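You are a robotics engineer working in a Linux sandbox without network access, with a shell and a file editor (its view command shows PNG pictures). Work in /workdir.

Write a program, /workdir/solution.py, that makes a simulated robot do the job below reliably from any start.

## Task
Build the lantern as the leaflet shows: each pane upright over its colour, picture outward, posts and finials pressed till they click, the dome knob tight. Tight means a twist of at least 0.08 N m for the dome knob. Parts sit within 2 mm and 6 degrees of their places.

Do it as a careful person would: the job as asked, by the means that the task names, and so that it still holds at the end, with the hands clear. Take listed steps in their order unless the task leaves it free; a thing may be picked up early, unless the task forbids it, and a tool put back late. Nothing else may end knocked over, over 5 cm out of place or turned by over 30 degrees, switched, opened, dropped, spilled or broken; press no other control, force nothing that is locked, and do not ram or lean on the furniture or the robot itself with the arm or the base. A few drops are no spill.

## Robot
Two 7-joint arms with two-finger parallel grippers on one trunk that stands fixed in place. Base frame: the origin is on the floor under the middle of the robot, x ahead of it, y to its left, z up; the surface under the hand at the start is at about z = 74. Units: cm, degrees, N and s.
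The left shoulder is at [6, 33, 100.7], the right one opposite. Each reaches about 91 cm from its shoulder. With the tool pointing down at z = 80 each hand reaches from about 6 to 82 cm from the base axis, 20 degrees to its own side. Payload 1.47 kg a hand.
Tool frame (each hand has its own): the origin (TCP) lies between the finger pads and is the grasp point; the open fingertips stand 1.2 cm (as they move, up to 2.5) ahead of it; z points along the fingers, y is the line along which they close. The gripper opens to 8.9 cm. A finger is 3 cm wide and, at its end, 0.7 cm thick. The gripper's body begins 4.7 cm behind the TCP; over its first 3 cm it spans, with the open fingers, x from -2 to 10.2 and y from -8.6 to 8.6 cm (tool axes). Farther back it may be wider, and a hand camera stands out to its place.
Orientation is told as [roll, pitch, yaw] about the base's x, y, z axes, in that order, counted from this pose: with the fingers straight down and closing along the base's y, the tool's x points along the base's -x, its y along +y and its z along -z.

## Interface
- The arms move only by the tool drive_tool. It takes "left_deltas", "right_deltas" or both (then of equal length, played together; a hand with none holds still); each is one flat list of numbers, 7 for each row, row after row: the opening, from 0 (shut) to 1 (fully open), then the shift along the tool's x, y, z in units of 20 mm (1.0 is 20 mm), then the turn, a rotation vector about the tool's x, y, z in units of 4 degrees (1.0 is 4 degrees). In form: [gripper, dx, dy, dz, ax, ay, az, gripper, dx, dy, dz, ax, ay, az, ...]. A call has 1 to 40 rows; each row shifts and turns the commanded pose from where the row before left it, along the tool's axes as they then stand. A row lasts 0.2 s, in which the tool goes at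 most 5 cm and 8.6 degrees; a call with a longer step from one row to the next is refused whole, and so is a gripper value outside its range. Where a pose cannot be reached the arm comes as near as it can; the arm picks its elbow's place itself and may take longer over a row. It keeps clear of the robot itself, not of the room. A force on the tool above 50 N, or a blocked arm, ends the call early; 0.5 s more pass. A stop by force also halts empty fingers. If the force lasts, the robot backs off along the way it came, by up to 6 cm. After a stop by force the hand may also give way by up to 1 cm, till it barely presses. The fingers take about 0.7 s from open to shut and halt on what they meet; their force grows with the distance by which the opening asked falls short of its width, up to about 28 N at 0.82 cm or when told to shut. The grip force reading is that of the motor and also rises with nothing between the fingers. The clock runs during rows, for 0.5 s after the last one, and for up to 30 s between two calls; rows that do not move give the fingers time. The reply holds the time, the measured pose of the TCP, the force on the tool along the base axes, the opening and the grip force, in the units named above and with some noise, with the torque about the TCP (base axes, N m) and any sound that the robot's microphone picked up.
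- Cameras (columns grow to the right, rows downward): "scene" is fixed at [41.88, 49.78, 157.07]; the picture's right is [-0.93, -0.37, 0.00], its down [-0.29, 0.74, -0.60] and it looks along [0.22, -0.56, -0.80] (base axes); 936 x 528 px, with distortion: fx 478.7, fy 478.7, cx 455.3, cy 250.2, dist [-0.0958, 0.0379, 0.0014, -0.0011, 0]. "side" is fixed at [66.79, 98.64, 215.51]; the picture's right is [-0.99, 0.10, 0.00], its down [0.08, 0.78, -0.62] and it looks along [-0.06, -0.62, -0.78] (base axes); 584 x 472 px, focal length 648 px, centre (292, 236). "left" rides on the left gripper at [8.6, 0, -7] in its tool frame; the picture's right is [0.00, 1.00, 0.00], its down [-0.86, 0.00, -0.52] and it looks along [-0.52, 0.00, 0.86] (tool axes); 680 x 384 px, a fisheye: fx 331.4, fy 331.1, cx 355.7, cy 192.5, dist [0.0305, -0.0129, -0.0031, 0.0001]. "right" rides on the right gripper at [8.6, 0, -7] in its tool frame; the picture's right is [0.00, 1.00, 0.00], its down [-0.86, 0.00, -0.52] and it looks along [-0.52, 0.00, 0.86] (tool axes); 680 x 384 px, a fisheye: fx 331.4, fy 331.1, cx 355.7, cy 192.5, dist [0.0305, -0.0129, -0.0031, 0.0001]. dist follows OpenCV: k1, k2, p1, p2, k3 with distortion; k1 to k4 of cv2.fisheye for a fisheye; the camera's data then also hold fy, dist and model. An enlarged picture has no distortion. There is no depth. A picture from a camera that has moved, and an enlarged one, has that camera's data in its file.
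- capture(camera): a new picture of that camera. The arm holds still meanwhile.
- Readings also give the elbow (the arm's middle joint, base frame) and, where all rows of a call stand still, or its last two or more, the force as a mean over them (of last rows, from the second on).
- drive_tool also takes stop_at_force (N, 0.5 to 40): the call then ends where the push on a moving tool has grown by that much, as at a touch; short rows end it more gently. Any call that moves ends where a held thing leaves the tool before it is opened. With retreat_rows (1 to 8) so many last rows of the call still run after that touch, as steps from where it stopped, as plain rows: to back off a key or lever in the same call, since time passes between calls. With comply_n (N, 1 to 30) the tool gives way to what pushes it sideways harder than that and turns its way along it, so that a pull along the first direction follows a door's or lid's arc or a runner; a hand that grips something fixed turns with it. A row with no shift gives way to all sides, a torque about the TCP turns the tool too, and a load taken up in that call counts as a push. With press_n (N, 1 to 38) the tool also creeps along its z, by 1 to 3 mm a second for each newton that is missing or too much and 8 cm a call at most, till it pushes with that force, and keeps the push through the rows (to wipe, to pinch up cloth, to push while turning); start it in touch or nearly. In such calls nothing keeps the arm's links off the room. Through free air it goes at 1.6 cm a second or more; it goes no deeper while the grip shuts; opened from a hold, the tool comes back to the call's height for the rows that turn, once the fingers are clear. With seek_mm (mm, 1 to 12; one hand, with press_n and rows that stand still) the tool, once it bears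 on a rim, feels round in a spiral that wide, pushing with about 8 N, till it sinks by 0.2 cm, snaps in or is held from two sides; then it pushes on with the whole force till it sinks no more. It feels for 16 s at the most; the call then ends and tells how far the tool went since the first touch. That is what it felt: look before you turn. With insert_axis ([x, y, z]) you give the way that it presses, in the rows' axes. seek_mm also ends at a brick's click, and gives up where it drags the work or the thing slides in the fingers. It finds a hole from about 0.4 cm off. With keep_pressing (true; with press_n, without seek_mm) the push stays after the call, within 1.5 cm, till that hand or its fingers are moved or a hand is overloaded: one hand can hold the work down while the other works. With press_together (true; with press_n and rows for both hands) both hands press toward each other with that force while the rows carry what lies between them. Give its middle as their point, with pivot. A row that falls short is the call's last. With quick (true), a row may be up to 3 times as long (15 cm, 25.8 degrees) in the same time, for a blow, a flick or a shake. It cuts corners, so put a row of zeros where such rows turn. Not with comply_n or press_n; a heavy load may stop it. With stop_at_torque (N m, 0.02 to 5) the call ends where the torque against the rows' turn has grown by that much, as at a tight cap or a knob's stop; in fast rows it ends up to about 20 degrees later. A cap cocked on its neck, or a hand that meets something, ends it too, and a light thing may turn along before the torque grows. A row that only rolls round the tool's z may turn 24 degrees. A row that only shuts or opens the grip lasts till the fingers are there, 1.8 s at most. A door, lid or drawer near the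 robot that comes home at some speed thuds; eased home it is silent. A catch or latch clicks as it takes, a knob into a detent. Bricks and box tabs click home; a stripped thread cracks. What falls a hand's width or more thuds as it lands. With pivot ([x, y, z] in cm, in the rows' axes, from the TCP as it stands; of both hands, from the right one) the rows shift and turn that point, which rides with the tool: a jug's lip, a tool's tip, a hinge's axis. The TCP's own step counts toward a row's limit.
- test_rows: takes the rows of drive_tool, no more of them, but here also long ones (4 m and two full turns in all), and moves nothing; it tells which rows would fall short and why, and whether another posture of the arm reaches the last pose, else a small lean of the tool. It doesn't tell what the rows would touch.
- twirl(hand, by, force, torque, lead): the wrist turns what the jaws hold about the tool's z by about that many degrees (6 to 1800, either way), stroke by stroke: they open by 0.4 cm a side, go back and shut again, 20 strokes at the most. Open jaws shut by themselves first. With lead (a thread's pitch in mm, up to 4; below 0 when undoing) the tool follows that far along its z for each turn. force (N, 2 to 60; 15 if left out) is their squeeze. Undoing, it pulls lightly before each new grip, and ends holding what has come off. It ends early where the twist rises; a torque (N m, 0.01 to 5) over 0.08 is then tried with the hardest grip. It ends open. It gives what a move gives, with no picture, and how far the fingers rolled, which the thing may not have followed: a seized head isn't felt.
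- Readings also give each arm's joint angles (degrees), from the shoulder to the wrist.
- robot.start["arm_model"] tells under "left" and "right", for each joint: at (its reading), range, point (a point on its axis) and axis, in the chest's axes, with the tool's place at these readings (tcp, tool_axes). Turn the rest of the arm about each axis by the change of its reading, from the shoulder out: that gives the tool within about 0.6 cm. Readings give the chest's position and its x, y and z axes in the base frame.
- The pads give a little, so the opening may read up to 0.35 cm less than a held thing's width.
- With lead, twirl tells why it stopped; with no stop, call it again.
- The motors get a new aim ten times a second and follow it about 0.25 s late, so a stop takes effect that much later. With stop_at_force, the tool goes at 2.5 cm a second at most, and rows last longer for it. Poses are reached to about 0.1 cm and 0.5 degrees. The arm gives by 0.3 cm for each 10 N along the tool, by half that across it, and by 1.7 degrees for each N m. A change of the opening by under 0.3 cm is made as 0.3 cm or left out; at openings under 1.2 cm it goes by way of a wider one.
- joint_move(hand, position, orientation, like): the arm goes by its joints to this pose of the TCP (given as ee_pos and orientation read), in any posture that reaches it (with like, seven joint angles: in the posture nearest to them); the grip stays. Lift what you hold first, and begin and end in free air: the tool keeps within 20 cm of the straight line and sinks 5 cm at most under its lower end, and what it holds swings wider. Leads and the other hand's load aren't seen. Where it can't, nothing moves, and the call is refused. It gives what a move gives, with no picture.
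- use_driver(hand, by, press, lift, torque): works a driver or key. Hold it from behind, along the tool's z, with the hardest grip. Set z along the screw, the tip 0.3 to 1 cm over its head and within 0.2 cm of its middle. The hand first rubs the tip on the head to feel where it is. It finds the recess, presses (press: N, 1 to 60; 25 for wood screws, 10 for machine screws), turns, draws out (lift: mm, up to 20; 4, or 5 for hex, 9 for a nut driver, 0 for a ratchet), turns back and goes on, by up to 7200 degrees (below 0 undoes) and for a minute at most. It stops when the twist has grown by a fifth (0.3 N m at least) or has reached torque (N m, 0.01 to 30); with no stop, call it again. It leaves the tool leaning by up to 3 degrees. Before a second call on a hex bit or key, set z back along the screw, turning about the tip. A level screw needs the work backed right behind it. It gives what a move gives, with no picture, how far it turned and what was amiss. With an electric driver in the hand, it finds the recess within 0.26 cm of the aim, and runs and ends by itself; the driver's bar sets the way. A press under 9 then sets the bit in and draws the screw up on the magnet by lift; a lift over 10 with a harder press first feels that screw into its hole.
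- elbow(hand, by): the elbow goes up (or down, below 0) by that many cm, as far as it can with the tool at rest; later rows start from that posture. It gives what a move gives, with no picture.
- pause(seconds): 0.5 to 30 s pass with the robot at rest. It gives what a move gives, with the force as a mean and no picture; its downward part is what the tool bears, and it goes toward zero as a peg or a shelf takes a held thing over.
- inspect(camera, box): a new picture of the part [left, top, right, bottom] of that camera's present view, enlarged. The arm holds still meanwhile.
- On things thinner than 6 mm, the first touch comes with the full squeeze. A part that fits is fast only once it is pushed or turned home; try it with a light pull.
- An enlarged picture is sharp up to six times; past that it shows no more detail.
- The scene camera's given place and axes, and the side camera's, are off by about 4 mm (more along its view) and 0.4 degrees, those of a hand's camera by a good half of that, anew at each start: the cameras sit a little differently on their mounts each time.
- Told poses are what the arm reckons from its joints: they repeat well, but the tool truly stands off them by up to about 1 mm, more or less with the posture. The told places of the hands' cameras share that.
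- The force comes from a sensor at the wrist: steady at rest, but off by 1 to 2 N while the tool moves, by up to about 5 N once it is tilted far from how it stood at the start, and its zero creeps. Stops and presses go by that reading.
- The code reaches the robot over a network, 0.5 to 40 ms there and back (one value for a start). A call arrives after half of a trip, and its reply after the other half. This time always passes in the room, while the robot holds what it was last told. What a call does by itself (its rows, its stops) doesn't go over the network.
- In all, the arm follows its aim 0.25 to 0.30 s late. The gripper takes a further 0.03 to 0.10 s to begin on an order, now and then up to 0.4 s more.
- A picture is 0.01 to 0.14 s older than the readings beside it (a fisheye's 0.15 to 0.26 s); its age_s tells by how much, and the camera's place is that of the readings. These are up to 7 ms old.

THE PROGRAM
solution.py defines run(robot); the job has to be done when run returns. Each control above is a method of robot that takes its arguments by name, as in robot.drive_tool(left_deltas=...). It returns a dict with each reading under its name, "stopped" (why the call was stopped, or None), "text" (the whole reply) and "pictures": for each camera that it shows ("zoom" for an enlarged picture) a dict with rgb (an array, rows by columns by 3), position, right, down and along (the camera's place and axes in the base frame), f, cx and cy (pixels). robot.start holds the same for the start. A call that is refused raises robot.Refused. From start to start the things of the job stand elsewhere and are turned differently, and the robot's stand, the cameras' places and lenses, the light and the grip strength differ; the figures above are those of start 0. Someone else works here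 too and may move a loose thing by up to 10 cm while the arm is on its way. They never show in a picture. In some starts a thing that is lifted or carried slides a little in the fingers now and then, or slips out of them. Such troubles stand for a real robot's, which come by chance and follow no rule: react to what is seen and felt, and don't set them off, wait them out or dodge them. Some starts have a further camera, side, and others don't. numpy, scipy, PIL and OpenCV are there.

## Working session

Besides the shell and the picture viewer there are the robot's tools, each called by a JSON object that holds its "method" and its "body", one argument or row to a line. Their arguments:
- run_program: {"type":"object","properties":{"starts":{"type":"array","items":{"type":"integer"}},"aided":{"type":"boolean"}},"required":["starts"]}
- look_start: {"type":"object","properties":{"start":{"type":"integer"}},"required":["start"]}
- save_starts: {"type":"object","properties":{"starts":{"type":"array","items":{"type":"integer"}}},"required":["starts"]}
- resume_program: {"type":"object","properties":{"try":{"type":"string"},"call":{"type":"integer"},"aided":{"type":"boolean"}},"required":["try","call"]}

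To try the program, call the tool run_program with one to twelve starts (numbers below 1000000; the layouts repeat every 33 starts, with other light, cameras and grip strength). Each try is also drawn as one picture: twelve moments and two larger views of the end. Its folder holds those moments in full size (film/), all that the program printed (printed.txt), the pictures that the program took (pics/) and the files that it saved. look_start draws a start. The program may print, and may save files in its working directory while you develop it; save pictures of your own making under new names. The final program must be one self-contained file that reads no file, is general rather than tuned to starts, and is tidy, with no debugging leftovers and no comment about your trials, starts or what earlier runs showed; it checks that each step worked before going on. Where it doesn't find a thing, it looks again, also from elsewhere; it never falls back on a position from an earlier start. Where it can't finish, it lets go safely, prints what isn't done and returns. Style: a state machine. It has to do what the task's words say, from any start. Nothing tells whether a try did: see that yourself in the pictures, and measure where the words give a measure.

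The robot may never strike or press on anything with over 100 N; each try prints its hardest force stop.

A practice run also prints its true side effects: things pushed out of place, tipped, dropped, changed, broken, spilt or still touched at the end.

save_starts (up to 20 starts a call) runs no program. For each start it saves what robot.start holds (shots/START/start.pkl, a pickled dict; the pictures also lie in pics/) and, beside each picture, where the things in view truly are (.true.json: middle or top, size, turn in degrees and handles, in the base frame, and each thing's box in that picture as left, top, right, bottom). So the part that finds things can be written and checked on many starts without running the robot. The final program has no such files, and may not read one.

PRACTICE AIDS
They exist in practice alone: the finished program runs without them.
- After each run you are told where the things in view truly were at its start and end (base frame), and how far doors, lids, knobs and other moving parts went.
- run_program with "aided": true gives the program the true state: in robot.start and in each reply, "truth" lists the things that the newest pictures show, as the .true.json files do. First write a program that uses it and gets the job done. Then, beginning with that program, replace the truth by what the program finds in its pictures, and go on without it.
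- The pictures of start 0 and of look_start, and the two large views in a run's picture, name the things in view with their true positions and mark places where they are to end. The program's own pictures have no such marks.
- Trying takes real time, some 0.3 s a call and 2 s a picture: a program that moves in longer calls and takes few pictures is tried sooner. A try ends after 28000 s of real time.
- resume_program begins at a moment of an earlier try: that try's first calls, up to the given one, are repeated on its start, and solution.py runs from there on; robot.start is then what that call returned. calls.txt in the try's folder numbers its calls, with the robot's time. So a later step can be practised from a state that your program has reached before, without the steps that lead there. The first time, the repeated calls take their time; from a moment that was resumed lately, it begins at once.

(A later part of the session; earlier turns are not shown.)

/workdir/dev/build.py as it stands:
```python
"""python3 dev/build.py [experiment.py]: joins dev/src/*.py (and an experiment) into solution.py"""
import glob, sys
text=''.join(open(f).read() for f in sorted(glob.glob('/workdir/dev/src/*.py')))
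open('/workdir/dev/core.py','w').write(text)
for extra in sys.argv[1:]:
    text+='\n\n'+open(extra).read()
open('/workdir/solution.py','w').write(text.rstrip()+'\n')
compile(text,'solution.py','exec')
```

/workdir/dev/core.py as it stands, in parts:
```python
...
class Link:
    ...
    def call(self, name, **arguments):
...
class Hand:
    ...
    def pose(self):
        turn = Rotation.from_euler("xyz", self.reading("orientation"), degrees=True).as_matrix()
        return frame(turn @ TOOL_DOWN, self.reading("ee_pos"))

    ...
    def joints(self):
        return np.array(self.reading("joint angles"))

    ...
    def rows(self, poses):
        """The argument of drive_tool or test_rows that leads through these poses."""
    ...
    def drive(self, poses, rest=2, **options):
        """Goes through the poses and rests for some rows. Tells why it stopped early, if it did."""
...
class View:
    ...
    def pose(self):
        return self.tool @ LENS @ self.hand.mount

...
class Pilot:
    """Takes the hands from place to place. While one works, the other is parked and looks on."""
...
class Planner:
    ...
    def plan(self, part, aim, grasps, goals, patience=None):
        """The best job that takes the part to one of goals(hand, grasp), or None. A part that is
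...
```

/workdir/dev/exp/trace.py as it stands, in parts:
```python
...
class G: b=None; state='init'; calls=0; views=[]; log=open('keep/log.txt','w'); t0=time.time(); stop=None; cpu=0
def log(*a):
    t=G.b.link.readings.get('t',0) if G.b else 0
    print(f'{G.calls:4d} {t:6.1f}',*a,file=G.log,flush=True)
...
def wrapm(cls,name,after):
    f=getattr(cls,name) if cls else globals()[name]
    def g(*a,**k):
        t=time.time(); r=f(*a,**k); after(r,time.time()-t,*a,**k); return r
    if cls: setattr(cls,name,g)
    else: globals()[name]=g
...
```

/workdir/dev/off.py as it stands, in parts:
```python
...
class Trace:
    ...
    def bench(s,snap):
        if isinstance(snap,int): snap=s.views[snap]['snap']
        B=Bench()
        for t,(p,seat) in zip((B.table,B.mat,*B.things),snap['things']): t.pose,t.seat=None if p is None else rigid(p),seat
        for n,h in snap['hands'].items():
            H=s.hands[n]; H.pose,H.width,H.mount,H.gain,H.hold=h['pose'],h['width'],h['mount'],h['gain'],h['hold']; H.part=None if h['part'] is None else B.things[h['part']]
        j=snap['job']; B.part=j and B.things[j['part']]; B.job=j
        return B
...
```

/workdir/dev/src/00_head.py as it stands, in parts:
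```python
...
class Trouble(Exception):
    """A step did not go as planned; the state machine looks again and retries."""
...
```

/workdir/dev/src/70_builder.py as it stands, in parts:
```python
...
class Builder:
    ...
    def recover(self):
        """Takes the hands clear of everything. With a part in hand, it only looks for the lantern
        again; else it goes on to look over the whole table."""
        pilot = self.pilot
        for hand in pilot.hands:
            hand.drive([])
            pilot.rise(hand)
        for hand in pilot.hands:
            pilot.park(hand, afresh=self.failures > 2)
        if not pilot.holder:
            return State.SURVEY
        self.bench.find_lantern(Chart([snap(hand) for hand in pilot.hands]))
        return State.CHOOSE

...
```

```bash
cd /workdir/dev; sed -i 's/afresh=self.failures > 2/afresh=self.failures > 1/' src/70_builder.py; cat > exp/drop.py <<'E'
# practice only: lets go of parts on purpose, to exercise the recovery
PLANS=[{'tea light':(1,2),'post':(.5,1)},{'post':(.8,1)},{'post':(.8,1)},{'pane':(.8,1)},{'pane':(.8,1)},{'pane':(.8,1)},{'pane':(.8,1)},{'pane':(.6,1),'roof':(1,1)},
       {'roof':(1,2),'dome knob':(1,1)},{'finial':(.7,1),'dome knob':(1,1)},{'finial':(.7,1),'dome knob':(1,1)},{'tea light':(1,1),'roof':(1,1),'finial':(.5,1)}]
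if os.path.exists('/tmp/slot/plans'): PLANS=eval(open('/tmp/slot/plans').read())
G.slot=0
for G.slot in range(100):
    try: os.mkdir(f'/tmp/slot/{G.slot}'); break
    except FileExistsError: pass
    except OSError: G.slot=int(time.time()*1000)%12; break
G.plan=PLANS[G.slot%len(PLANS)]; G.dice=np.random.default_rng(int(time.time()*1000)%100000); G.dropped=collections.Counter()
log('SLOT',G.slot,G.plan)
_follow2=Pilot.follow
def follow(p,h,way):
    part=h.part
    if part and G.state=='join' and part.shape.name in G.plan:
        chance,times=G.plan[part.shape.name]
        if G.dropped[part]<times:
            G.dropped[part]+=1
            if G.dice.random()<chance:
                k=int(len(way)*G.dice.uniform(0.25 if G.dice.random()<.6 else .7,1.0)); poses=[h.pose,*way,*way[-1:]*3][:k+3]
                h.parked=False
                if len(poses)>40: h.drive(poses[1:-30],rest=0); poses=poses[-31:]
                (key,rows),=h.rows(poses).items()
                for j in (-14,-7): rows[j]=min(1,(h.width+1.0)/8.9)
                h.part=None; h.link.call('drive_tool',**{key:rows}); part.pose=h.pose@h.hold
                log(f'DROP {part.shape.name} row {k}/{len(way)}',(part.middle-p.bench.base.pose[:3,3]).round(1))
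                h.opening=0.0; h.drive([],rest=3)
                raise Trouble(f'the {part.shape.name} slipped out of the fingers')
    _follow2(p,h,way)
Pilot.follow=follow
wrapm(Hand,'swing',lambda r,dt,h,g,q: log('   SWING',h.name,h.joints.round(0),h.pose[:3,3].round(1)))
def _stop(b,name):
    if name!='choose' and name!='recover': return False
    later=[p for s in b.bench.steps for p in s if p.seat is None or not p.fast]
    return b.failures>=5 or time.time()-G.t0>4200 or not any(p.shape.name in G.plan for p in later)
G.stop=_stop
E
rm -rf /tmp/slot; mkdir -p /tmp/slot; chmod 777 /tmp/slot; cd ..; python3 dev/build.py dev/exp/trace.py dev/exp/drop.py
```

```text
(no output)
```

{"method": "run_program", "body": {
  "starts": [400,401,402,403,404,405,406,407,408,409,410,411],
  "aided": true
}}

```text
start 400: the program ran to its end; ended at 1153 s after 698 calls; force stops 0; side effects: none; picture: runs/027_start400/film.png
truly, at the start (base frame, cm): battery tea light middle [63.4, -7.4, 76.6], turned -178.0 degrees; blue pane middle [58.8, 12.3, 80.3], turned -90.0 degrees; green pane middle [42.8, 12.3, 80.3], turned -90.0 degrees; yellow pane middle [58.8, 22.7, 80.3], turned -90.0 degrees; red pane middle [42.8, 22.7, 80.3], turned -90.0 degrees; lantern roof middle [52.0, -30.2, 77.6], turned -90.0 degrees; grooved post middle [64.0, -17.7, 80.8], turned -90.0 degrees; grooved post middle [64.0, -22.9, 80.8], turned -90.0 degrees; grooved post middle [64.0, -28.1, 80.8], turned -90.0 degrees; grooved post middle [64.0, -33.3, 80.8], turned -90.0 degrees; corner finial middle [33.8, -15.0, 74.9], turned 166.0 degrees; corner finial middle [34.4, -39.5, 75.4], turned -122.0 degrees; corner finial middle [40.8, -6.3, 75.7], turned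 -42.0 degrees; corner finial middle [70.7, -38.8, 74.9], turned -57.0 degrees; dome knob middle [40.3, -19.1, 76.2], turned -87.0 degrees; front pane rack middle [43.0, 17.5, 75.9], turned -90.0 degrees
truly, at the end (base frame, cm): battery tea light middle [54.0, -4.0, 77.6], turned -146.0 degrees; blue pane middle [58.7, -4.0, 81.7], turned 89.0 degrees; green pane middle [54.1, 0.7, 81.7], turned 180.0 degrees; yellow pane middle [58.8, 22.7, 80.3], turned -90.0 degrees; red pane middle [49.3, -3.9, 81.7], turned -91.0 degrees; lantern roof middle [52.0, -30.2, 77.6], turned -90.0 degrees; grooved post middle [58.7, 0.7, 81.3], turned -1.0 degrees; grooved post middle [58.6, -8.7, 81.3], turned -1.0 degrees; grooved post middle [49.3, 0.8, 81.3], turned 179.0 degrees; grooved post middle [49.2, -8.6, 81.3], turned -1.0 degrees; corner finial middle [40.6, 1.5, 75.7], turned 166.0 degrees; corner finial middle [34.4, -39.5, 75.4], turned -122.0 degrees; corner finial middle [40.4, -13.5, 76.2], turned 123.0 degrees; corner finial middle [40.0, -4.3, 76.2], turned -154.0 degrees; dome knob middle [40.3, -19.1, 76.2], turned -87.0 degrees; front pane rack middle [43.2, 17.4, 75.9], turned -89.0 degrees
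join: the tea light slipped out of the fingers
pick: the pane is not where it was
pick: the pane is not where it was
survey: a hand cannot get to where it sees the table
recover: joint_move was refused: it found no way there; nothing moved
recover: joint_move was refused: it found no way there; nothing moved
recover: joint_move was refused: it found no way there; nothing moved
[695 calls, 102 views, 1248s real, t=1153]

start 401: the program ran to its end; ended at 2682 s after 1577 calls; force stops 0; side effects: none; picture: runs/027_start401/film.png
truly, at the start (base frame, cm): battery tea light middle [42.2, 9.6, 76.6], turned -21.0 degrees; blue pane middle [63.8, 22.3, 80.3], turned -90.0 degrees; green pane middle [47.8, 22.3, 80.3], turned -90.0 degrees; yellow pane middle [63.8, 32.7, 80.3], turned -90.0 degrees; red pane middle [47.8, 32.7, 80.3], turned -90.0 degrees; lantern roof middle [57.0, -20.2, 77.6], turned -90.0 degrees; grooved post middle [69.0, -7.7, 80.8], turned -90.0 degrees; grooved post middle [69.0, -12.9, 80.8], turned -90.0 degrees; grooved post middle [69.0, -18.1, 80.8], turned -90.0 degrees; grooved post middle [69.0, -23.3, 80.8], turned -90.0 degrees; corner finial middle [71.0, 1.0, 75.7], turned -31.0 degrees; corner finial middle [48.4, 10.9, 75.7], turned 17.0 degrees; corner finial middle [48.5, 3.7, 75.7], turned 15.0 degrees; corner finial middle [59.6, -6.3, 75.7], turned -38.0 degrees; dome knob middle [48.0, -6.9, 76.2], turned 29.0 degrees; front pane rack middle [48.0, 27.5, 75.9], turned -90.0 degrees
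truly, at the end (base frame, cm): battery tea light middle [58.9, 6.1, 77.6], turned -170.0 degrees; blue pane middle [63.6, 6.2, 81.7], turned 93.0 degrees; green pane middle [58.8, 10.7, 81.7], turned -177.0 degrees; yellow pane middle [59.1, 1.3, 81.7], turned 3.0 degrees; red pane middle [54.3, 5.8, 81.7], turned -87.0 degrees; lantern roof middle [58.9, 6.0, 88.8], turned 4.0 degrees; grooved post middle [63.4, 10.9, 81.3], turned -177.0 degrees; grooved post middle [54.5, 1.1, 81.3], turned -87.0 degrees; grooved post middle [63.9, 1.6, 81.3], turned -177.0 degrees; grooved post middle [54.0, 10.5, 81.3], turned 3.0 degrees; corner finial middle [64.0, 1.6, 88.9], turned -98.0 degrees; corner finial middle [66.8, 8.0, 75.7], turned -124.0 degrees; corner finial middle [63.3, 11.0, 88.9], turned 26.0 degrees; corner finial middle [53.9, 10.4, 88.9], turned -56.0 degrees; dome knob middle [48.0, -6.9, 76.2], turned 29.0 degrees; lantern base middle [59.0, 6.0, 75.8], turned -87.0 degrees
set_down: the finial slipped out of the fingers
join: the right hand falls short of its goal
fasten: the post did not click
fasten: the post did not click
join: the post slipped out of the fingers
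join: the finial slipped out of the fingers
join: the finial slipped out of the fingers
survey: the finial is not to be seen
choose: the finial is not where it was
join: the finial slipped out of the fingers
choose: the finial is not where it was
choose: the finial is not where it was
choose: the finial is not to be seen or not to be gripped
choose: the finial is not where it was
choose: the finial is not where it was
[1577 calls, 251 views, 2731s real, t=2682]

start 402: the program ran to its end; ended at 1141 s after 636 calls; force stops 0; side effects: none; picture: runs/027_start402/film.png
truly, at the start (base frame, cm): battery tea light middle [51.7, 5.0, 76.6], turned -178.0 degrees; blue pane middle [68.8, 17.3, 80.3], turned -90.0 degrees; green pane middle [52.8, 17.3, 80.3], turned -90.0 degrees; yellow pane middle [68.8, 27.7, 80.3], turned -90.0 degrees; red pane middle [52.8, 27.7, 80.3], turned -90.0 degrees; lantern roof middle [62.0, -25.2, 77.6], turned -90.0 degrees; grooved post middle [74.0, -12.7, 80.8], turned -90.0 degrees; grooved post middle [74.0, -17.9, 80.8], turned -90.0 degrees; grooved post middle [74.0, -23.1, 80.8], turned -90.0 degrees; grooved post middle [74.0, -28.3, 80.8], turned -90.0 degrees; corner finial middle [73.1, -4.1, 75.7], turned -24.0 degrees; corner finial middle [73.6, 0.7, 75.7], turned 20.0 degrees; corner finial middle [47.8, -1.2, 75.7], turned 66.0 degrees; corner finial middle [46.6, -22.3, 75.7], turned 75.0 degrees; dome knob middle [55.0, -15.6, 76.2], turned -121.0 degrees; front pane rack middle [53.0, 22.5, 75.9], turned -90.0 degrees
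truly, at the end (base frame, cm): battery tea light middle [64.1, 1.1, 77.6], turned -92.0 degrees; blue pane middle [68.8, 17.3, 80.3], turned -90.0 degrees; green pane middle [52.8, 17.3, 80.3], turned -90.0 degrees; yellow pane middle [68.8, 27.7, 80.3], turned -90.0 degrees; red pane middle [52.8, 27.7, 80.3], turned -90.0 degrees; lantern roof middle [62.0, -25.2, 77.6], turned -90.0 degrees; grooved post middle [59.4, -3.7, 81.3], turned 89.0 degrees; grooved post middle [59.3, 5.7, 81.3], turned 180.0 degrees; grooved post middle [68.7, 5.8, 81.3], turned -180.0 degrees; grooved post middle [68.8, -3.6, 81.3], turned -91.0 degrees; corner finial middle [62.2, -14.6, 75.7], turned -26.0 degrees; corner finial middle [50.9, 6.3, 75.7], turned 138.0 degrees; corner finial middle [50.5, 0.6, 76.2], turned -121.0 degrees; corner finial middle [46.6, -22.3, 75.7], turned 75.0 degrees; dome knob middle [55.0, -15.6, 76.2], turned -121.0 degrees; lantern base middle [64.0, 1.0, 75.8], turned -90.0 degrees
join: the post slipped out of the fingers
join: the post slipped out of the fingers
choose: the post is not to be seen or not to be gripped
choose: the post is not to be seen or not to be gripped
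[636 calls, 106 views, 1148s real, t=1141]

start 403: the program ran to its end; ended at 963 s after 564 calls; force stops 0; side effects: none; picture: runs/027_start403/film.png
truly, at the start (base frame, cm): battery tea light middle [47.9, 6.2, 76.6], turned 19.0 degrees; blue pane middle [68.8, 22.3, 80.3], turned -90.0 degrees; green pane middle [52.8, 22.3, 80.3], turned -90.0 degrees; yellow pane middle [68.8, 32.7, 80.3], turned -90.0 degrees; red pane middle [52.8, 32.7, 80.3], turned -90.0 degrees; lantern roof middle [62.0, -20.2, 77.6], turned -90.0 degrees; grooved post middle [74.0, -7.7, 80.8], turned -90.0 degrees; grooved post middle [74.0, -12.9, 80.8], turned -90.0 degrees; grooved post middle [74.0, -18.1, 80.8], turned -90.0 degrees; grooved post middle [74.0, -23.3, 80.8], turned -90.0 degrees; corner finial middle [49.0, -1.2, 75.7], turned 69.0 degrees; corner finial middle [66.9, -2.9, 75.7], turned -20.0 degrees; corner finial middle [42.2, -22.1, 74.7], turned 94.0 degrees; corner finial middle [49.6, -27.6, 75.7], turned 101.0 degrees; dome knob middle [51.6, -11.3, 76.2], turned 125.0 degrees; front pane rack middle [53.0, 27.5, 75.9], turned -90.0 degrees
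truly, at the end (base frame, cm): battery tea light middle [64.0, 6.0, 77.6], turned -64.0 degrees; blue pane middle [68.8, 22.3, 80.3], turned -90.0 degrees; green pane middle [52.8, 22.3, 80.3], turned -90.0 degrees; yellow pane middle [68.8, 32.7, 80.3], turned -90.0 degrees; red pane middle [52.8, 32.7, 80.3], turned -90.0 degrees; lantern roof middle [62.0, -20.2, 77.6], turned -90.0 degrees; grooved post middle [68.7, 10.7, 81.3], turned -91.0 degrees; grooved post middle [68.6, 1.3, 81.3], turned -180.0 degrees; grooved post middle [59.3, 10.8, 81.3], turned 179.0 degrees; grooved post middle [59.2, 1.4, 81.3], turned -91.0 degrees; corner finial middle [49.0, -1.2, 75.7], turned 69.0 degrees; corner finial middle [50.2, 8.3, 76.2], turned -164.0 degrees; corner finial middle [59.0, -9.0, 75.7], turned 71.0 degrees; corner finial middle [49.6, -27.6, 75.7], turned 101.0 degrees; dome knob middle [51.6, -11.3, 76.2], turned 125.0 degrees; lantern base middle [64.0, 6.0, 75.8], turned -91.0 degrees
join: the tea light slipped out of the fingers
join: the tea light slipped out of the fingers
join: the post slipped out of the fingers
[564 calls, 87 views, 936s real, t=963]

start 404: the program ran to its end; ended at 1039 s after 603 calls; force stops 0; side effects: none; picture: runs/027_start404/film.png
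truly, at the start (base frame, cm): battery tea light middle [37.7, 3.0, 76.6], turned 6.0 degrees; blue pane middle [53.8, 12.3, 80.3], turned -90.0 degrees; green pane middle [37.8, 12.3, 80.3], turned -90.0 degrees; yellow pane middle [53.8, 22.7, 80.3], turned -90.0 degrees; red pane middle [37.8, 22.7, 80.3], turned -90.0 degrees; lantern roof middle [42.2, -34.8, 77.6], turned -102.0 degrees; grooved post middle [59.0, -17.7, 80.8], turned -90.0 degrees; grooved post middle [59.0, -22.9, 80.8], turned -90.0 degrees; grooved post middle [59.0, -28.1, 80.8], turned -90.0 degrees; grooved post middle [59.0, -33.3, 80.8], turned -90.0 degrees; corner finial middle [28.0, -22.3, 74.9], turned -172.0 degrees; corner finial middle [32.3, -15.1, 75.7], turned 58.0 degrees; corner finial middle [32.4, -6.4, 75.7], turned 9.0 degrees; corner finial middle [52.9, -15.3, 75.7], turned 55.0 degrees; dome knob middle [42.2, -19.1, 76.2], turned -113.0 degrees; front pane rack middle [38.0, 17.5, 75.9], turned -90.0 degrees
truly, at the end (base frame, cm): battery tea light middle [48.9, -4.0, 77.6], turned 127.0 degrees; blue pane middle [57.6, -8.0, 78.4], turned -143.0 degrees; green pane middle [48.9, 0.8, 81.7], turned -180.0 degrees; yellow pane middle [53.7, 22.7, 80.3], turned -90.0 degrees; red pane middle [37.8, 22.7, 80.3], turned -90.0 degrees; lantern roof middle [42.2, -34.8, 77.6], turned -102.0 degrees; grooved post middle [53.7, 0.8, 81.3], turned -1.0 degrees; grooved post middle [53.7, -8.6, 81.3], turned 90.0 degrees; grooved post middle [44.3, 0.7, 81.3], turned 0.0 degrees; grooved post middle [44.3, -8.7, 81.3], turned 0.0 degrees; corner finial middle [33.3, -26.2, 76.2], turned -160.0 degrees; corner finial middle [32.3, -15.1, 75.7], turned 58.0 degrees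; corner finial middle [32.4, -6.4, 75.7], turned 9.0 degrees; corner finial middle [33.5, -21.7, 76.2], turned -75.0 degrees; dome knob middle [42.2, -19.1, 76.2], turned -113.0 degrees; back pane rack middle [53.9, 17.5, 75.9], turned -90.0 degrees
join: the post slipped out of the fingers
join: the pane slipped out of the fingers
survey: the pane is not to be seen
choose: the pane is not to be seen or not to be gripped
choose: the pane is not to be seen or not to be gripped
choose: the pane is not to be seen or not to be gripped
[603 calls, 101 views, 1101s real, t=1039]

start 405: the program ran to its end; ended at 1253 s after 651 calls; force stops 0; side effects: none; picture: runs/027_start405/film.png
truly, at the start (base frame, cm): battery tea light middle [47.5, 1.2, 76.6], turned 81.0 degrees; blue pane middle [63.8, 17.3, 80.3], turned -90.0 degrees; green pane middle [47.8, 17.3, 80.3], turned -90.0 degrees; yellow pane middle [63.8, 27.7, 80.3], turned -90.0 degrees; red pane middle [47.8, 27.7, 80.3], turned -90.0 degrees; lantern roof middle [57.0, -25.2, 77.6], turned -90.0 degrees; grooved post middle [69.0, -12.7, 80.8], turned -90.0 degrees; grooved post middle [69.0, -17.9, 80.8], turned -90.0 degrees; grooved post middle [69.0, -23.1, 80.8], turned -90.0 degrees; grooved post middle [69.0, -28.3, 80.8], turned -90.0 degrees; corner finial middle [42.9, -3.1, 75.7], turned 60.0 degrees; corner finial middle [41.6, -10.5, 75.7], turned 28.0 degrees; corner finial middle [44.4, -31.2, 75.7], turned -61.0 degrees; corner finial middle [61.7, -15.7, 75.7], turned -47.0 degrees; dome knob middle [50.1, -16.2, 76.2], turned -124.0 degrees; front pane rack middle [48.0, 22.5, 75.9], turned -90.0 degrees
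truly, at the end (base frame, cm): battery tea light middle [59.0, 1.1, 77.6], turned -70.0 degrees; blue pane middle [63.8, 17.3, 80.3], turned -90.0 degrees; green pane middle [47.8, 17.3, 80.3], turned -90.0 degrees; yellow pane middle [63.8, 27.7, 80.3], turned -90.0 degrees; red pane middle [47.8, 27.7, 80.3], turned -90.0 degrees; lantern roof middle [57.0, -25.2, 77.6], turned -90.0 degrees; grooved post middle [68.2, -7.2, 75.6], turned 116.0 degrees; grooved post middle [54.3, 5.7, 81.3], turned -180.0 degrees; grooved post middle [63.7, -3.7, 81.3], turned 180.0 degrees; grooved post middle [63.7, 5.7, 81.3], turned 0.0 degrees; corner finial middle [42.9, -3.1, 75.7], turned 60.0 degrees; corner finial middle [41.6, -10.5, 75.7], turned 28.0 degrees; corner finial middle [44.4, -31.2, 75.7], turned -61.0 degrees; corner finial middle [61.7, -15.7, 75.7], turned -47.0 degrees; dome knob middle [50.1, -16.2, 76.2], turned -124.0 degrees; lantern base middle [59.0, 1.0, 75.8], turned -90.0 degrees
join: the post slipped out of the fingers
join: the post slipped out of the fingers
join: the post slipped out of the fingers
join: the post slipped out of the fingers
choose: the post is not to be seen or not to be gripped
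choose: the post is not to be seen or not to be gripped
choose: the post is not to be seen or not to be gripped
choose: the post is not to be seen or not to be gripped
choose: the post is not to be seen or not to be gripped
[651 calls, 126 views, 1182s real, t=1253]

start 406: the program ran to its end; ended at 1601 s after 956 calls; force stops 0; side effects: none; picture: runs/027_start406/film.png
truly, at the start (base frame, cm): battery tea light middle [62.1, 4.4, 76.6], turned -72.0 degrees; blue pane middle [53.8, 17.3, 80.3], turned -90.0 degrees; green pane middle [37.8, 17.3, 80.3], turned -90.0 degrees; yellow pane middle [53.8, 27.7, 80.3], turned -90.0 degrees; red pane middle [37.8, 27.7, 80.3], turned -90.0 degrees; lantern roof middle [44.9, -23.2, 77.6], turned 61.0 degrees; grooved post middle [59.0, -12.7, 80.8], turned -90.0 degrees; grooved post middle [59.0, -17.9, 80.8], turned -90.0 degrees; grooved post middle [59.0, -23.1, 80.8], turned -90.0 degrees; grooved post middle [59.0, -28.3, 80.8], turned -90.0 degrees; corner finial middle [32.5, 10.0, 75.7], turned -34.0 degrees; corner finial middle [41.3, -8.4, 75.7], turned 44.0 degrees; corner finial middle [53.0, -10.8, 75.7], turned 39.0 degrees; corner finial middle [30.4, -11.4, 75.7], turned -60.0 degrees; dome knob middle [47.2, -10.6, 76.2], turned 134.0 degrees; back pane rack middle [54.0, 22.5, 75.9], turned -90.0 degrees
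truly, at the end (base frame, cm): battery tea light middle [48.9, 1.1, 77.6], turned 49.0 degrees; blue pane middle [53.7, 1.0, 81.7], turned 90.0 degrees; green pane middle [49.0, 5.8, 81.7], turned 180.0 degrees; yellow pane middle [49.0, -3.6, 81.7], turned 0.0 degrees; red pane middle [44.3, 1.1, 81.7], turned -90.0 degrees; lantern roof middle [49.1, 1.0, 88.8], turned 180.0 degrees; grooved post middle [53.7, 5.7, 81.3], turned 0.0 degrees; grooved post middle [53.7, -3.7, 81.3], turned -1.0 degrees; grooved post middle [44.3, 5.8, 81.3], turned 0.0 degrees; grooved post middle [44.3, -3.6, 81.3], turned 179.0 degrees; corner finial middle [32.5, 10.0, 75.7], turned -34.0 degrees; corner finial middle [35.4, -8.6, 76.2], turned 89.0 degrees; corner finial middle [33.6, -29.3, 76.2], turned -75.0 degrees; corner finial middle [30.4, -11.4, 75.7], turned -60.0 degrees; dome knob middle [35.2, 3.4, 76.7], turned -165.0 degrees; back pane rack middle [53.9, 22.5, 75.9], turned -90.0 degrees
join: the post does not go in
pick: the fingers met something on their way
choose: the pane is not where it was
join: the roof slipped out of the fingers
survey: the mat or the lantern is not to be seen
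survey: the mat or the lantern is not to be seen
survey: the mat or the lantern is not to be seen
survey: the mat or the lantern is not to be seen
[956 calls, 138 views, 1703s real, t=1601]

start 407: the program ran to its end; ended at 1171 s after 714 calls; force stops 0; side effects: none; picture: runs/027_start407/film.png
truly, at the start (base frame, cm): battery tea light middle [45.7, 0.3, 76.6], turned 8.0 degrees; blue pane middle [63.8, 12.3, 80.3], turned -90.0 degrees; green pane middle [47.8, 12.3, 80.3], turned -90.0 degrees; yellow pane middle [63.8, 22.7, 80.3], turned -90.0 degrees; red pane middle [47.8, 22.7, 80.3], turned -90.0 degrees; lantern roof middle [57.0, -30.2, 77.6], turned -90.0 degrees; grooved post middle [69.0, -17.7, 80.8], turned -90.0 degrees; grooved post middle [69.0, -22.9, 80.8], turned -90.0 degrees; grooved post middle [69.0, -28.1, 80.8], turned -90.0 degrees; grooved post middle [69.0, -33.3, 80.8], turned -90.0 degrees; corner finial middle [75.9, 0.6, 74.9], turned -74.0 degrees; corner finial middle [40.6, -37.3, 75.7], turned 11.0 degrees; corner finial middle [41.7, -15.5, 75.7], turned -3.0 degrees; corner finial middle [46.0, -37.0, 75.7], turned 100.0 degrees; dome knob middle [48.4, -18.8, 76.2], turned 165.0 degrees; front pane rack middle [48.0, 17.5, 75.9], turned -90.0 degrees
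truly, at the end (base frame, cm): blue pane middle [63.7, -3.9, 81.7], turned 90.0 degrees; green pane middle [59.0, 0.8, 81.7], turned -180.0 degrees; yellow pane middle [59.0, -8.7, 81.7], turned 0.0 degrees; red pane middle [54.3, -3.9, 81.7], turned -90.0 degrees; lantern roof middle [59.1, -4.0, 88.8], turned 0.0 degrees; grooved post middle [63.7, 0.7, 81.3], turned 0.0 degrees; grooved post middle [63.7, -8.7, 81.3], turned 0.0 degrees; grooved post middle [54.3, 0.7, 81.3], turned 0.0 degrees; grooved post middle [54.3, -8.7, 81.3], turned 0.0 degrees; corner finial middle [55.9, -19.5, 75.7], turned -134.0 degrees; corner finial middle [40.6, -37.2, 75.7], turned 11.0 degrees; corner finial middle [41.7, -15.5, 75.7], turned -3.0 degrees; corner finial middle [46.0, -37.0, 75.7], turned 100.0 degrees; dome knob middle [48.4, -18.8, 76.2], turned 165.0 degrees; lantern base middle [59.0, -4.0, 75.8], turned -90.0 degrees; green project board middle [56.5, -4.0, 74.4], turned -90.0 degrees
join: the pane slipped out of the fingers
join: the roof slipped out of the fingers
[714 calls, 108 views, 1341s real, t=1171]

start 408: the program ran to its end; ended at 318 s after 307 calls; force stops 0; side effects: none; picture: runs/027_start408/film.png
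truly, at the start (base frame, cm): battery tea light middle [40.5, -11.5, 76.6], turned -81.0 degrees; blue pane middle [63.8, 17.3, 80.3], turned -90.0 degrees; green pane middle [47.8, 17.3, 80.3], turned -90.0 degrees; yellow pane middle [63.8, 27.7, 80.3], turned -90.0 degrees; red pane middle [47.8, 27.7, 80.3], turned -90.0 degrees; lantern roof middle [55.6, -28.9, 77.6], turned 88.0 degrees; grooved post middle [69.0, -12.7, 80.8], turned -90.0 degrees; grooved post middle [69.0, -17.9, 80.8], turned -90.0 degrees; grooved post middle [69.0, -23.1, 80.8], turned -90.0 degrees; grooved post middle [69.0, -28.3, 80.8], turned -90.0 degrees; corner finial middle [64.2, -11.0, 75.7], turned -69.0 degrees; corner finial middle [45.0, -7.6, 75.7], turned 104.0 degrees; corner finial middle [42.6, -27.5, 75.7], turned 95.0 degrees; corner finial middle [40.8, 0.0, 75.7], turned 2.0 degrees; dome knob middle [55.1, -15.1, 76.2], turned 25.0 degrees; front pane rack middle [48.0, 22.5, 75.9], turned -90.0 degrees
truly, at the end (base frame, cm): battery tea light middle [59.1, 1.1, 77.6], turned 41.0 degrees; blue pane middle [63.8, 17.3, 80.3], turned -90.0 degrees; green pane middle [47.8, 17.3, 80.3], turned -90.0 degrees; yellow pane middle [63.8, 27.7, 80.3], turned -90.0 degrees; red pane middle [47.8, 27.7, 80.3], turned -90.0 degrees; lantern roof middle [55.6, -28.9, 77.6], turned 88.0 degrees; grooved post middle [69.0, -12.7, 80.8], turned -90.0 degrees; grooved post middle [69.0, -17.9, 80.8], turned -90.0 degrees; grooved post middle [69.0, -23.1, 80.8], turned -90.0 degrees; grooved post middle [69.0, -28.3, 80.8], turned -90.0 degrees; corner finial middle [49.7, -14.1, 75.7], turned -158.0 degrees; corner finial middle [45.0, -7.6, 75.7], turned 104.0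 degrees; corner finial middle [42.6, -27.5, 75.7], turned 95.0 degrees; corner finial middle [40.8, 0.0, 75.7], turned 2.0 degrees; dome knob middle [43.2, -14.3, 76.7], turned -135.0 degrees; green project board middle [56.5, 1.0, 74.4], turned -90.0 degrees
choose: the right hand finds no way aside
recover: the right hand finds no way aside
recover: the right hand finds no way aside
recover: the right hand finds no way aside
recover: the right hand finds no way aside
[307 calls, 29 views, 461s real, t=318]

start 409: the program ran to its end; ended at 907 s after 515 calls; force stops 0; side effects: none; picture: runs/027_start409/film.png
truly, at the start (base frame, cm): battery tea light middle [47.5, -15.3, 76.6], turned 77.0 degrees; blue pane middle [68.8, 12.3, 80.3], turned -90.0 degrees; green pane middle [52.8, 12.3, 80.3], turned -90.0 degrees; yellow pane middle [68.8, 22.7, 80.3], turned -90.0 degrees; red pane middle [52.8, 22.7, 80.3], turned -90.0 degrees; lantern roof middle [59.5, -35.5, 77.6], turned -88.0 degrees; grooved post middle [74.0, -17.7, 80.8], turned -90.0 degrees; grooved post middle [74.0, -22.9, 80.8], turned -90.0 degrees; grooved post middle [74.0, -28.1, 80.8], turned -90.0 degrees; grooved post middle [74.0, -33.3, 80.8], turned -90.0 degrees; corner finial middle [42.2, -22.6, 74.9], turned -4.0 degrees; corner finial middle [53.6, -1.0, 75.7], turned 79.0 degrees; corner finial middle [49.8, -39.2, 74.9], turned -94.0 degrees; corner finial middle [45.5, -2.8, 75.7], turned 28.0 degrees; dome knob middle [55.2, -19.5, 76.2], turned 109.0 degrees; front pane rack middle [53.0, 17.5, 75.9], turned -90.0 degrees
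truly, at the end (base frame, cm): battery tea light middle [64.0, -4.0, 77.6], turned -162.0 degrees; blue pane middle [69.3, 12.4, 80.3], turned -90.0 degrees; green pane middle [64.7, 11.5, 76.2], turned 0.0 degrees; yellow pane middle [69.0, 22.7, 80.3], turned -90.0 degrees; red pane middle [52.8, 22.7, 80.3], turned -90.0 degrees; lantern roof middle [59.5, -35.5, 77.6], turned -88.0 degrees; grooved post middle [68.7, 0.8, 81.3], turned 180.0 degrees; grooved post middle [68.7, -8.6, 81.3], turned 0.0 degrees; grooved post middle [59.3, 0.8, 81.3], turned 0.0 degrees; grooved post middle [59.3, -8.6, 81.3], turned 0.0 degrees; corner finial middle [42.2, -22.6, 74.9], turned -4.0 degrees; corner finial middle [50.3, -6.9, 76.2], turned -135.0 degrees; corner finial middle [49.8, -39.2, 74.9], turned -94.0 degrees; corner finial middle [45.5, -2.8, 75.7], turned 28.0 degrees; dome knob middle [55.2, -19.5, 76.2], turned 109.0 degrees; front pane rack middle [53.0, 17.5, 75.9], turned -90.0 degrees
join: the pane slipped out of the fingers
survey: the pane is not to be seen
choose: the pane is not to be seen or not to be gripped
choose: the pane is not to be seen or not to be gripped
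choose: the pane is not to be seen or not to be gripped
[515 calls, 83 views, 953s real, t=907]

start 410: the program ran to its end; ended at 1440 s after 831 calls; force stops 0; side effects: none; picture: runs/027_start410/film.png
truly, at the start (base frame, cm): battery tea light middle [44.2, 6.2, 76.6], turned -163.0 degrees; blue pane middle [58.8, 27.3, 80.3], turned -90.0 degrees; green pane middle [42.8, 27.3, 80.3], turned -90.0 degrees; yellow pane middle [58.8, 37.7, 80.3], turned -90.0 degrees; red pane middle [42.8, 37.7, 80.3], turned -90.0 degrees; lantern roof middle [50.4, -8.6, 77.6], turned -4.0 degrees; grooved post middle [64.0, -2.7, 80.8], turned -90.0 degrees; grooved post middle [64.0, -7.9, 80.8], turned -90.0 degrees; grooved post middle [64.0, -13.1, 80.8], turned -90.0 degrees; grooved post middle [64.0, -18.3, 80.8], turned -90.0 degrees; corner finial middle [37.9, 3.8, 75.7], turned 12.0 degrees; corner finial middle [33.1, 13.4, 74.9], turned 136.0 degrees; corner finial middle [36.9, 16.7, 75.7], turned -35.0 degrees; corner finial middle [34.9, -17.0, 75.7], turned 83.0 degrees; dome knob middle [40.4, -4.7, 76.2], turned 24.0 degrees; front pane rack middle [43.0, 32.5, 75.9], turned -90.0 degrees
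truly, at the end (base frame, cm): battery tea light middle [54.4, 10.6, 77.6], turned 40.0 degrees; blue pane middle [59.1, 10.2, 81.7], turned 86.0 degrees; green pane middle [54.7, 15.3, 81.7], turned 176.0 degrees; yellow pane middle [54.1, 5.9, 81.7], turned -4.0 degrees; red pane middle [49.7, 10.9, 81.7], turned -94.0 degrees; lantern roof middle [54.5, 10.5, 88.8], turned 86.0 degrees; grooved post middle [59.4, 15.0, 81.3], turned 176.0 degrees; grooved post middle [58.8, 5.6, 81.3], turned -4.0 degrees; grooved post middle [50.0, 15.6, 81.3], turned -4.0 degrees; grooved post middle [49.4, 6.3, 81.3], turned -4.0 degrees; corner finial middle [59.9, 13.9, 88.9], turned 87.0 degrees; corner finial middle [40.3, 11.4, 75.7], turned -164.0 degrees; corner finial middle [36.9, 16.7, 75.7], turned -35.0 degrees; corner finial middle [34.9, -17.0, 75.7], turned 83.0 degrees; dome knob middle [40.4, -4.7, 76.2], turned 24.0 degrees; lantern base middle [54.4, 10.6, 75.8], turned -94.0 degrees
join: the finial slipped out of the fingers
pick: the fingers did not close well on the finial
pick: the fingers did not close well on the finial
pick: the fingers did not close well on the finial
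pick: the fingers did not close well on the finial
[831 calls, 130 views, 1482s real, t=1440]

start 411: the program ran to its end; ended at 1148 s after 632 calls; force stops 0; side effects: none; picture: runs/027_start411/film.png
truly, at the start (base frame, cm): battery tea light middle [47.8, 0.2, 76.6], turned -64.0 degrees; blue pane middle [68.8, 12.3, 80.3], turned -90.0 degrees; green pane middle [52.8, 12.3, 80.3], turned -90.0 degrees; yellow pane middle [68.8, 22.7, 80.3], turned -90.0 degrees; red pane middle [52.8, 22.7, 80.3], turned -90.0 degrees; lantern roof middle [62.0, -30.2, 77.6], turned -90.0 degrees; grooved post middle [74.0, -17.7, 80.8], turned -90.0 degrees; grooved post middle [74.0, -22.9, 80.8], turned -90.0 degrees; grooved post middle [74.0, -28.1, 80.8], turned -90.0 degrees; grooved post middle [74.0, -33.3, 80.8], turned -90.0 degrees; corner finial middle [75.5, -6.0, 75.7], turned -30.0 degrees; corner finial middle [54.9, -10.4, 75.7], turned 98.0 degrees; corner finial middle [47.4, -30.4, 75.7], turned 105.0 degrees; corner finial middle [49.9, -9.8, 75.7], turned -21.0 degrees; dome knob middle [58.6, -20.1, 76.2], turned -82.0 degrees; post rack middle [74.0, -25.5, 75.5], turned -90.0 degrees
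truly, at the end (base frame, cm): battery tea light middle [64.0, -4.1, 77.6], turned 78.0 degrees; blue pane middle [68.8, 12.3, 80.3], turned -90.0 degrees; green pane middle [65.2, -2.8, 78.8], turned -147.0 degrees; yellow pane middle [68.8, 22.7, 80.3], turned -90.0 degrees; red pane middle [52.7, 22.7, 80.3], turned -90.0 degrees; lantern roof middle [62.0, -30.2, 77.6], turned -90.0 degrees; grooved post middle [68.7, 0.7, 81.3], turned 180.0 degrees; grooved post middle [68.7, -8.7, 81.3], turned 0.0 degrees; grooved post middle [59.3, 0.7, 81.3], turned 0.0 degrees; grooved post middle [59.3, -8.7, 81.3], turned 0.0 degrees; corner finial middle [64.3, -18.9, 75.7], turned -91.0 degrees; corner finial middle [50.4, -3.7, 76.2], turned 138.0 degrees; corner finial middle [47.4, -30.4, 75.7], turned 105.0 degrees; corner finial middle [49.9, -9.8, 75.7], turned -21.0 degrees; dome knob middle [58.6, -20.1, 76.2], turned -82.0 degrees; front pane rack middle [52.9, 17.5, 75.9], turned -90.0 degrees
join: the tea light slipped out of the fingers
choose: the finial is not where it was
join: the pane slipped out of the fingers
survey: the pane is not to be seen
choose: the pane is not to be seen or not to be gripped
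choose: the pane is not to be seen or not to be gripped
choose: the pane is not to be seen or not to be gripped
[632 calls, 105 views, 1170s real, t=1148]
```

```bash
cd /workdir; cat > /tmp/l.sh <<'E'
#!/bin/bash
# l.sh START k before after : log around the k-th TROUBLE
L=$(ls -d /workdir/runs/*_start$1 | tail -1)/keep/log.txt
n=$(grep -n "TROUBLE" $L | sed -n ${2}p | cut -d: -f1); a=$((n-$3)); [ $a -lt 1 ] && a=1
sed -n "$a,$((n+$4))p" $L | grep -v "${5:-  follow \| x7 }" | cut -c1-${6:-200}
E
chmod +x /tmp/l.sh; /tmp/l.sh 408 1 45 6 "zzz" 260 | awk '!/test:/ || c++<8'; echo; /tmp/l.sh 400 2 8 3;  /tmp/l.sh 400 4 60 12 "zzz" 250 | awk '!/test:/ || c++<12' | grep -v " x7"
```

```text
 239  295.4    test: right hand would fall short: row 2, 3, 4, 5, 6, 7, 8, 9, 10, 11, 12, 13, 14, 15, 16, 17, 18, 19, 20, 21, 22, 23, 24 (row 2: the arm would meet the robot's body; short by 6.0 cm and 0.0 degrees; another posture of the arm reaches t
 240  295.4    test: right hand would fall short: row 2, 3, 4, 5, 6, 7, 8, 9, 10, 11, 12, 13, 14, 15, 16, 17, 18, 19, 20, 21, 22, 23, 24 (row 2: the arm would meet the robot's body; short by 6.0 cm and 0.0 degrees; another posture of the arm reaches t
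 241  295.4    test: right hand would fall short: row 2, 3, 4, 5, 6, 7, 8, 9, 10, 11, 12, 13, 14, 15, 16, 17, 18, 19, 20, 21, 22, 23, 24, 25, 26, 27, 28 (row 2: the arm would meet the robot's body; short by 6.3 cm and 0.0 degrees; another posture of t
 242  295.4    test: right hand would fall short: row 2, 3, 4, 5, 6, 7, 8, 9, 10, 11, 12, 13, 14, 15, 16, 17, 18, 19, 20, 21, 22, 23, 24, 25, 26, 27, 28 (row 2: the arm would meet the robot's body; short by 6.3 cm and 0.0 degrees; another posture of t
 243  295.4    test: right hand would fall short: row 2, 3, 4, 5, 6, 7, 8, 9, 10, 11, 12, 13, 14, 15, 16, 17, 18, 19, 20, 21, 22, 23, 24, 25, 26, 27, 28 (row 2: the arm would meet the robot's body; short by 6.3 cm and 0.0 degrees; another posture of t
 244  295.4    test: right hand would fall short: row 1, 2, 3, 4, 5, 6, 7, 8, 9 (row 1: the arm would meet the robot's body; short by 2.4 cm and 0.0 degrees; another posture of the arm reaches the last pose)
 245  295.4    test: right hand would fall short: row 1, 2, 3, 4, 5, 6, 7, 8, 9 (row 1: the arm would meet the robot's body; short by 2.4 cm and 0.0 degrees; another posture of the arm reaches the last pose)
 246  295.4    test: right hand would fall short: row 1, 2, 3, 4, 5, 6, 7, 8, 9 (row 1: the arm would meet the robot's body; short by 2.4 cm and 0.0 degrees; another posture of the arm reaches the last pose)
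 282  295.4    fly right False 1s [ 38.9 -30.  113.3] lean 26 cam -123 [-35.  78.  40. 166. -21. -95. -63.] slack 26.1
 283  305.7 !! TROUBLE the right hand finds no way aside
 283  305.7 RECOVER [450s]
 288  307.7    fly right False 1s [ 38.9 -30.  113.3] lean 26 cam -123 [-39.  69.  51. 172. -12. -93. -61.] slack 26.1
 289  308.7 !! TROUBLE the right hand finds no way aside

 522  855.3 CHOOSE [908s]
 524  861.7    fly right True 4s [ 33.9 -34.8 113.3] lean 26 cam -123 [ 112.   49. -159.  128.   41.  106.   78.] slack 27.2
 525  861.7    plan joining pane True 6s
 525  861.7 PICK [915s] pane right JOIN [58.7 -3.9 76.7] cost 0.0 lean 0 w 0.3
 527  871.7    view 76 right f=674
 527  871.7    fit pane x1 support 0.37 [-0.59  0.73 -0.01] [-0.7  2.6 -4.4]
 527  871.7 !! TROUBLE the pane is not where it was
 527  871.7 RECOVER [921s]
 531  882.5    fly right True 6s [ 33.9 -34.8 113.3] lean 26 cam -123 [ 115.   50. -160.  128.   41.  105.   79.] slack 27.2
 621 1045.7    fit base x1 support 0.78 [-0.   -0.04  0.05] [-0.1 -0.1 -0.1]
 621 1045.7    fit base x1 support 0.84 [ 0.31 -0.18  0.2 ] [-0.2 -0.1  0.3]
 621 1045.7    fit pane x2 support 0.63 [-0.09 -0.09  0.04] [-0.4  0.1 -0.1]
 621 1045.7    fit pane x2 support 0.63 [-0.1  -0.08  0.04] [-0.5  0.1 -0.1]
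 621 1045.7    fit pane x2 support 0.63 [-0.1  -0.08  0.04] [-0.5  0.2 -0.1]
 624 1050.0    view 95 right f=469
 625 1050.0    view 96 left f=1318
 625 1050.0    fit base x1 support 0.80 [-0.03 -0.    0.07] [-0.  -0.   0.1]
 625 1050.0    fit base x1 support 0.85 [ 0.34 -0.16  0.22] [-0.2 -0.1  0.3]
 625 1050.0    fit pane x2 support 0.66 [ 0.   -0.   -0.03] [-0.  -0.1 -0. ]
 625 1050.0    fit pane x2 support 0.66 [ 0.   -0.   -0.03] [-0.  -0.1 -0. ]
 625 1050.0    fit pane x2 support 0.66 [-0.   -0.   -0.03] [-0. -0. -0.]
 637 1064.9    feel 1.10 left -0.05 z 94.65 force [-0.   0.1  0. ] aside [ 0.09 -0.04] calls 10
 643 1074.9    feel 8.60 left -0.00 z 86.05 force [ 0.1  0.1 -0. ] aside [-0.08  0.06] calls 6
 649 1081.7    feel 1.32 left 0.78 z 85.51 force [-0.8  0.4  5. ] aside [0.06 0.05] calls 6
 652 1085.5    grip 1.90 -> 1.89 [-0.1  0.1  0.3]
 653 1087.8 VERIFY [1197s]
 654 1087.8    view 97 right f=638
 654 1087.8    fit base x1 support 0.87 [ 0.01 -0.01  0.03] [-0.1 -0.2 -0.2]
 654 1087.8    fit pane x1 support 0.78 [ 0.04 -0.04  0.02] [ 0.2 -0.1 -0. ]
 654 1087.8 CHOOSE [1199s]
 656 1096.6    follow right 33 rows top 113 [ 33.9 -34.9 113.3] [ 106.   52. -157.  128.   44.  110.   74.]
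 656 1096.6    fly right True 5s [ 33.9 -34.9 113.3] lean 26 cam -123 [ 106.   52. -157.  128.   44.  110.   74.] slack 27.2
 657 1096.6    plan joining pane True 16s
 657 1096.6 PICK [1215s] pane right JOIN [53.8 -8.6 76.8] cost 2.4 lean 20 w 0.3
 658 1109.7    follow right 21 rows top 113 [58.  20.4 90.2] [ 75.  74. -83.  58.  91.  83. 105.]
 659 1109.7    view 98 right f=658
 659 1109.7    fit pane x1 support 0.36 [-0.03  0.12  0.03] [1.5 1.8 0.1]
 659 1109.7 !! TROUBLE the pane is not where it was
 659 1109.7 RECOVER [1219s]
 663 1117.9    follow right 21 rows top 113 [ 33.9 -34.9 113.3] [ 107.   52. -157.  128.   43.  109.   75.]
 663 1117.9    fly right True 3s [ 33.9 -34.9 113.3] lean 26 cam -123 [ 107.   52. -157.  128.   43.  109.   75.] slack 27.2
 663 1117.9 SURVEY [1223s]
 665 1122.2    follow right 12 rows top 113 [ 33.4 -25.6 111.9] [  96.   80. -148.  123.   48.  122.  133.]
 665 1122.2    fly right True 3s [ 33.4 -25.6 111.9] lean 8 cam 180 [  96.   80. -148.  123.   48.  122.  133.] slack 26.0
 666 1122.2    view 99 right f=331
 668 1129.4    follow right 29 rows top 112 [ 49.2 -25.6 109. ] [ 124.   58. -132.  137.   56.   58.  -30.]
 668 1129.4    fly right True 5s [ 49.2 -25.6 109. ] lean 36 cam -0 [ 124.   58. -132.  137.   56.   58.  -30.] slack 31.4
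 669 1129.4    view 100 right f=331
 671 1132.7    follow right 10 rows top 109 [ 49.2  -3.6 109. ] [ 125.   66. -116.  118.   58.   63.   -1.]
 671 1132.7    fly right True 2s [ 49.2  -3.6 109. ] lean 36 cam -0 [ 125.   66. -116.  118.   58.   63.   -1.] slack 22.5
 672 1132.7    view 101 right f=331
 674 1139.1    follow right 22 rows top 113 [ 33.9 -34.9 113.3] [ 108.   50. -157.  127.   43.  108.   76.]
 674 1139.1    fly right True 3s [ 33.9 -34.9 113.3] lean 26 cam -123 [ 108.   50. -157.  127.   43.  108.   76.] slack 27.2
 675 1139.1    test: left hand would fall short: row 6, 7, 8, 10 (row 6: joint 3, 5 at its end (1 is at the shoulder); short by 1.3 cm and 3.0 degrees; another posture of the arm reaches the last pose)
 676 1139.1    test: left hand would fall short: row 6, 7, 8, 9, 10, 11 (row 6: joint 3, 5 at its end (1 is at the shoulder); short by 1.3 cm and 3.0 degrees; another posture of the arm reaches the last pose)
 677 1139.1    test: left hand would fall short: row 7, 8, 9, 10, 11, 12, 13 (row 7: joint 3, 5 at its end (1 is at the shoulder); short by 2.0 cm and 4.0 degrees; another posture of the arm reaches the last pose)
 677 1139.1    fly left False 0s [ 33.4  -1.6 111.9] lean 8 cam 180 [-135.   26.  146.  110. -175.  -74.  -46.] slack 15.7
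 678 1139.1    test: left hand would fall short: row 7, 8, 9, 10 (row 7: joint 3, 5 at its end (1 is at the shoulder); short by 1.2 cm and 4.0 degrees; another posture of the arm reaches the last pose)
 679 1139.1    test: left hand would fall short: row 7, 8, 9, 10, 11 (row 7: joint 3, 5 at its end (1 is at the shoulder); short by 1.2 cm and 4.0 degrees; another posture of the arm reaches the last pose)
 680 1139.1    test: left hand would fall short: row 8, 9, 10, 11, 12, 13 (row 8: joint 3, 5 at its end (1 is at the shoulder); short by 2.0 cm and 7.0 degrees; another posture of the arm reaches the last pose)
 680 1139.1    fly left False 0s [ 29.4  14.4 103.9] lean 8 cam 180 [-135.   26.  146.  110. -175.  -74.  -46.] slack 31.5
 681 1139.1    test: left hand would fall short: row 9 (row 9: joint 3, 5 at its end (1 is at the shoulder); short by 0.2 cm and 8.0 degrees; another posture of the arm reaches the last pose)
 682 1139.1    test: left hand would fall short: row 9, 10, 11 (row 9: joint 3, 5 at its end (1 is at the shoulder); short by 0.2 cm and 8.0 degrees; another posture of the arm reaches the last pose)
 683 1139.1    test: left hand would fall short: row 10, 11, 12, 13 (row 10: joint 3, 5 at its end (1 is at the shoulder); short by 0.2 cm and 7.0 degrees; another posture of the arm reaches the last pose)
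 683 1139.1    fly left False 0s [ 33.4  28.4 111.9] lean 8 cam 180 [-135.   26.  146.  110. -175.  -74.  -46.] slack 26.3
 684 1139.1    test: left hand would fall short: row 13, 14, 15, 16, 17, 18, 19, 20 (row 13: joint 3, 5 at its end (1 is at the shoulder); short by 1.0 cm and 8.0 degrees; another posture of the arm reaches the last pose)
 685 1139.1    test: left hand would fall short: row 12, 13, 14, 15, 16, 17, 18, 19, 20, 21 (row 12: joint 3, 5 at its end (1 is at the shoulder); short by 0.5 cm and 4.0 degrees; another posture of the arm reaches the last pose)
 686 1139.1    test: left hand would fall short: row 12, 13, 14, 15, 16, 17, 18, 19, 20, 21, 22, 23 (row 12: joint 3, 5 at its end (1 is at the shoulder); short by 1.0 cm and 8.0 degrees; another posture of the arm reaches the last pose)
 686 1139.1    fly left False 0s [ 49.2  20.4 109. ] lean 36 cam -0 [-135.   26.  146.  110. -175.  -74.  -46.] slack 30.2
 686 1139.1 !! TROUBLE a hand cannot get to where it sees the table
 686 1139.1 RECOVER [1239s]
 689 1146.9    SWING right [-17. -44.  -5. 131.  22.  88. 102.] [ 33.9 -34.8 113.3]
 689 1146.9 !! TROUBLE joint_move was refused: it found no way there; nothing moved
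 689 1146.9 RECOVER [1244s]
 692 1150.2    SWING right [-17. -44.  -5. 131.  22.  88. 102.] [ 33.9 -34.8 113.3]
 692 1150.2 !! TROUBLE joint_move was refused: it found no way there; nothing moved
 692 1150.2 RECOVER [1246s]
 695 1152.8    SWING right [-17. -44.  -5. 131.  22.  88. 102.] [ 33.9 -34.8 113.3]
 695 1152.8 !! TROUBLE joint_move was refused: it found no way there; nothing moved
 695 1152.8 RECOVER [1248s]
```

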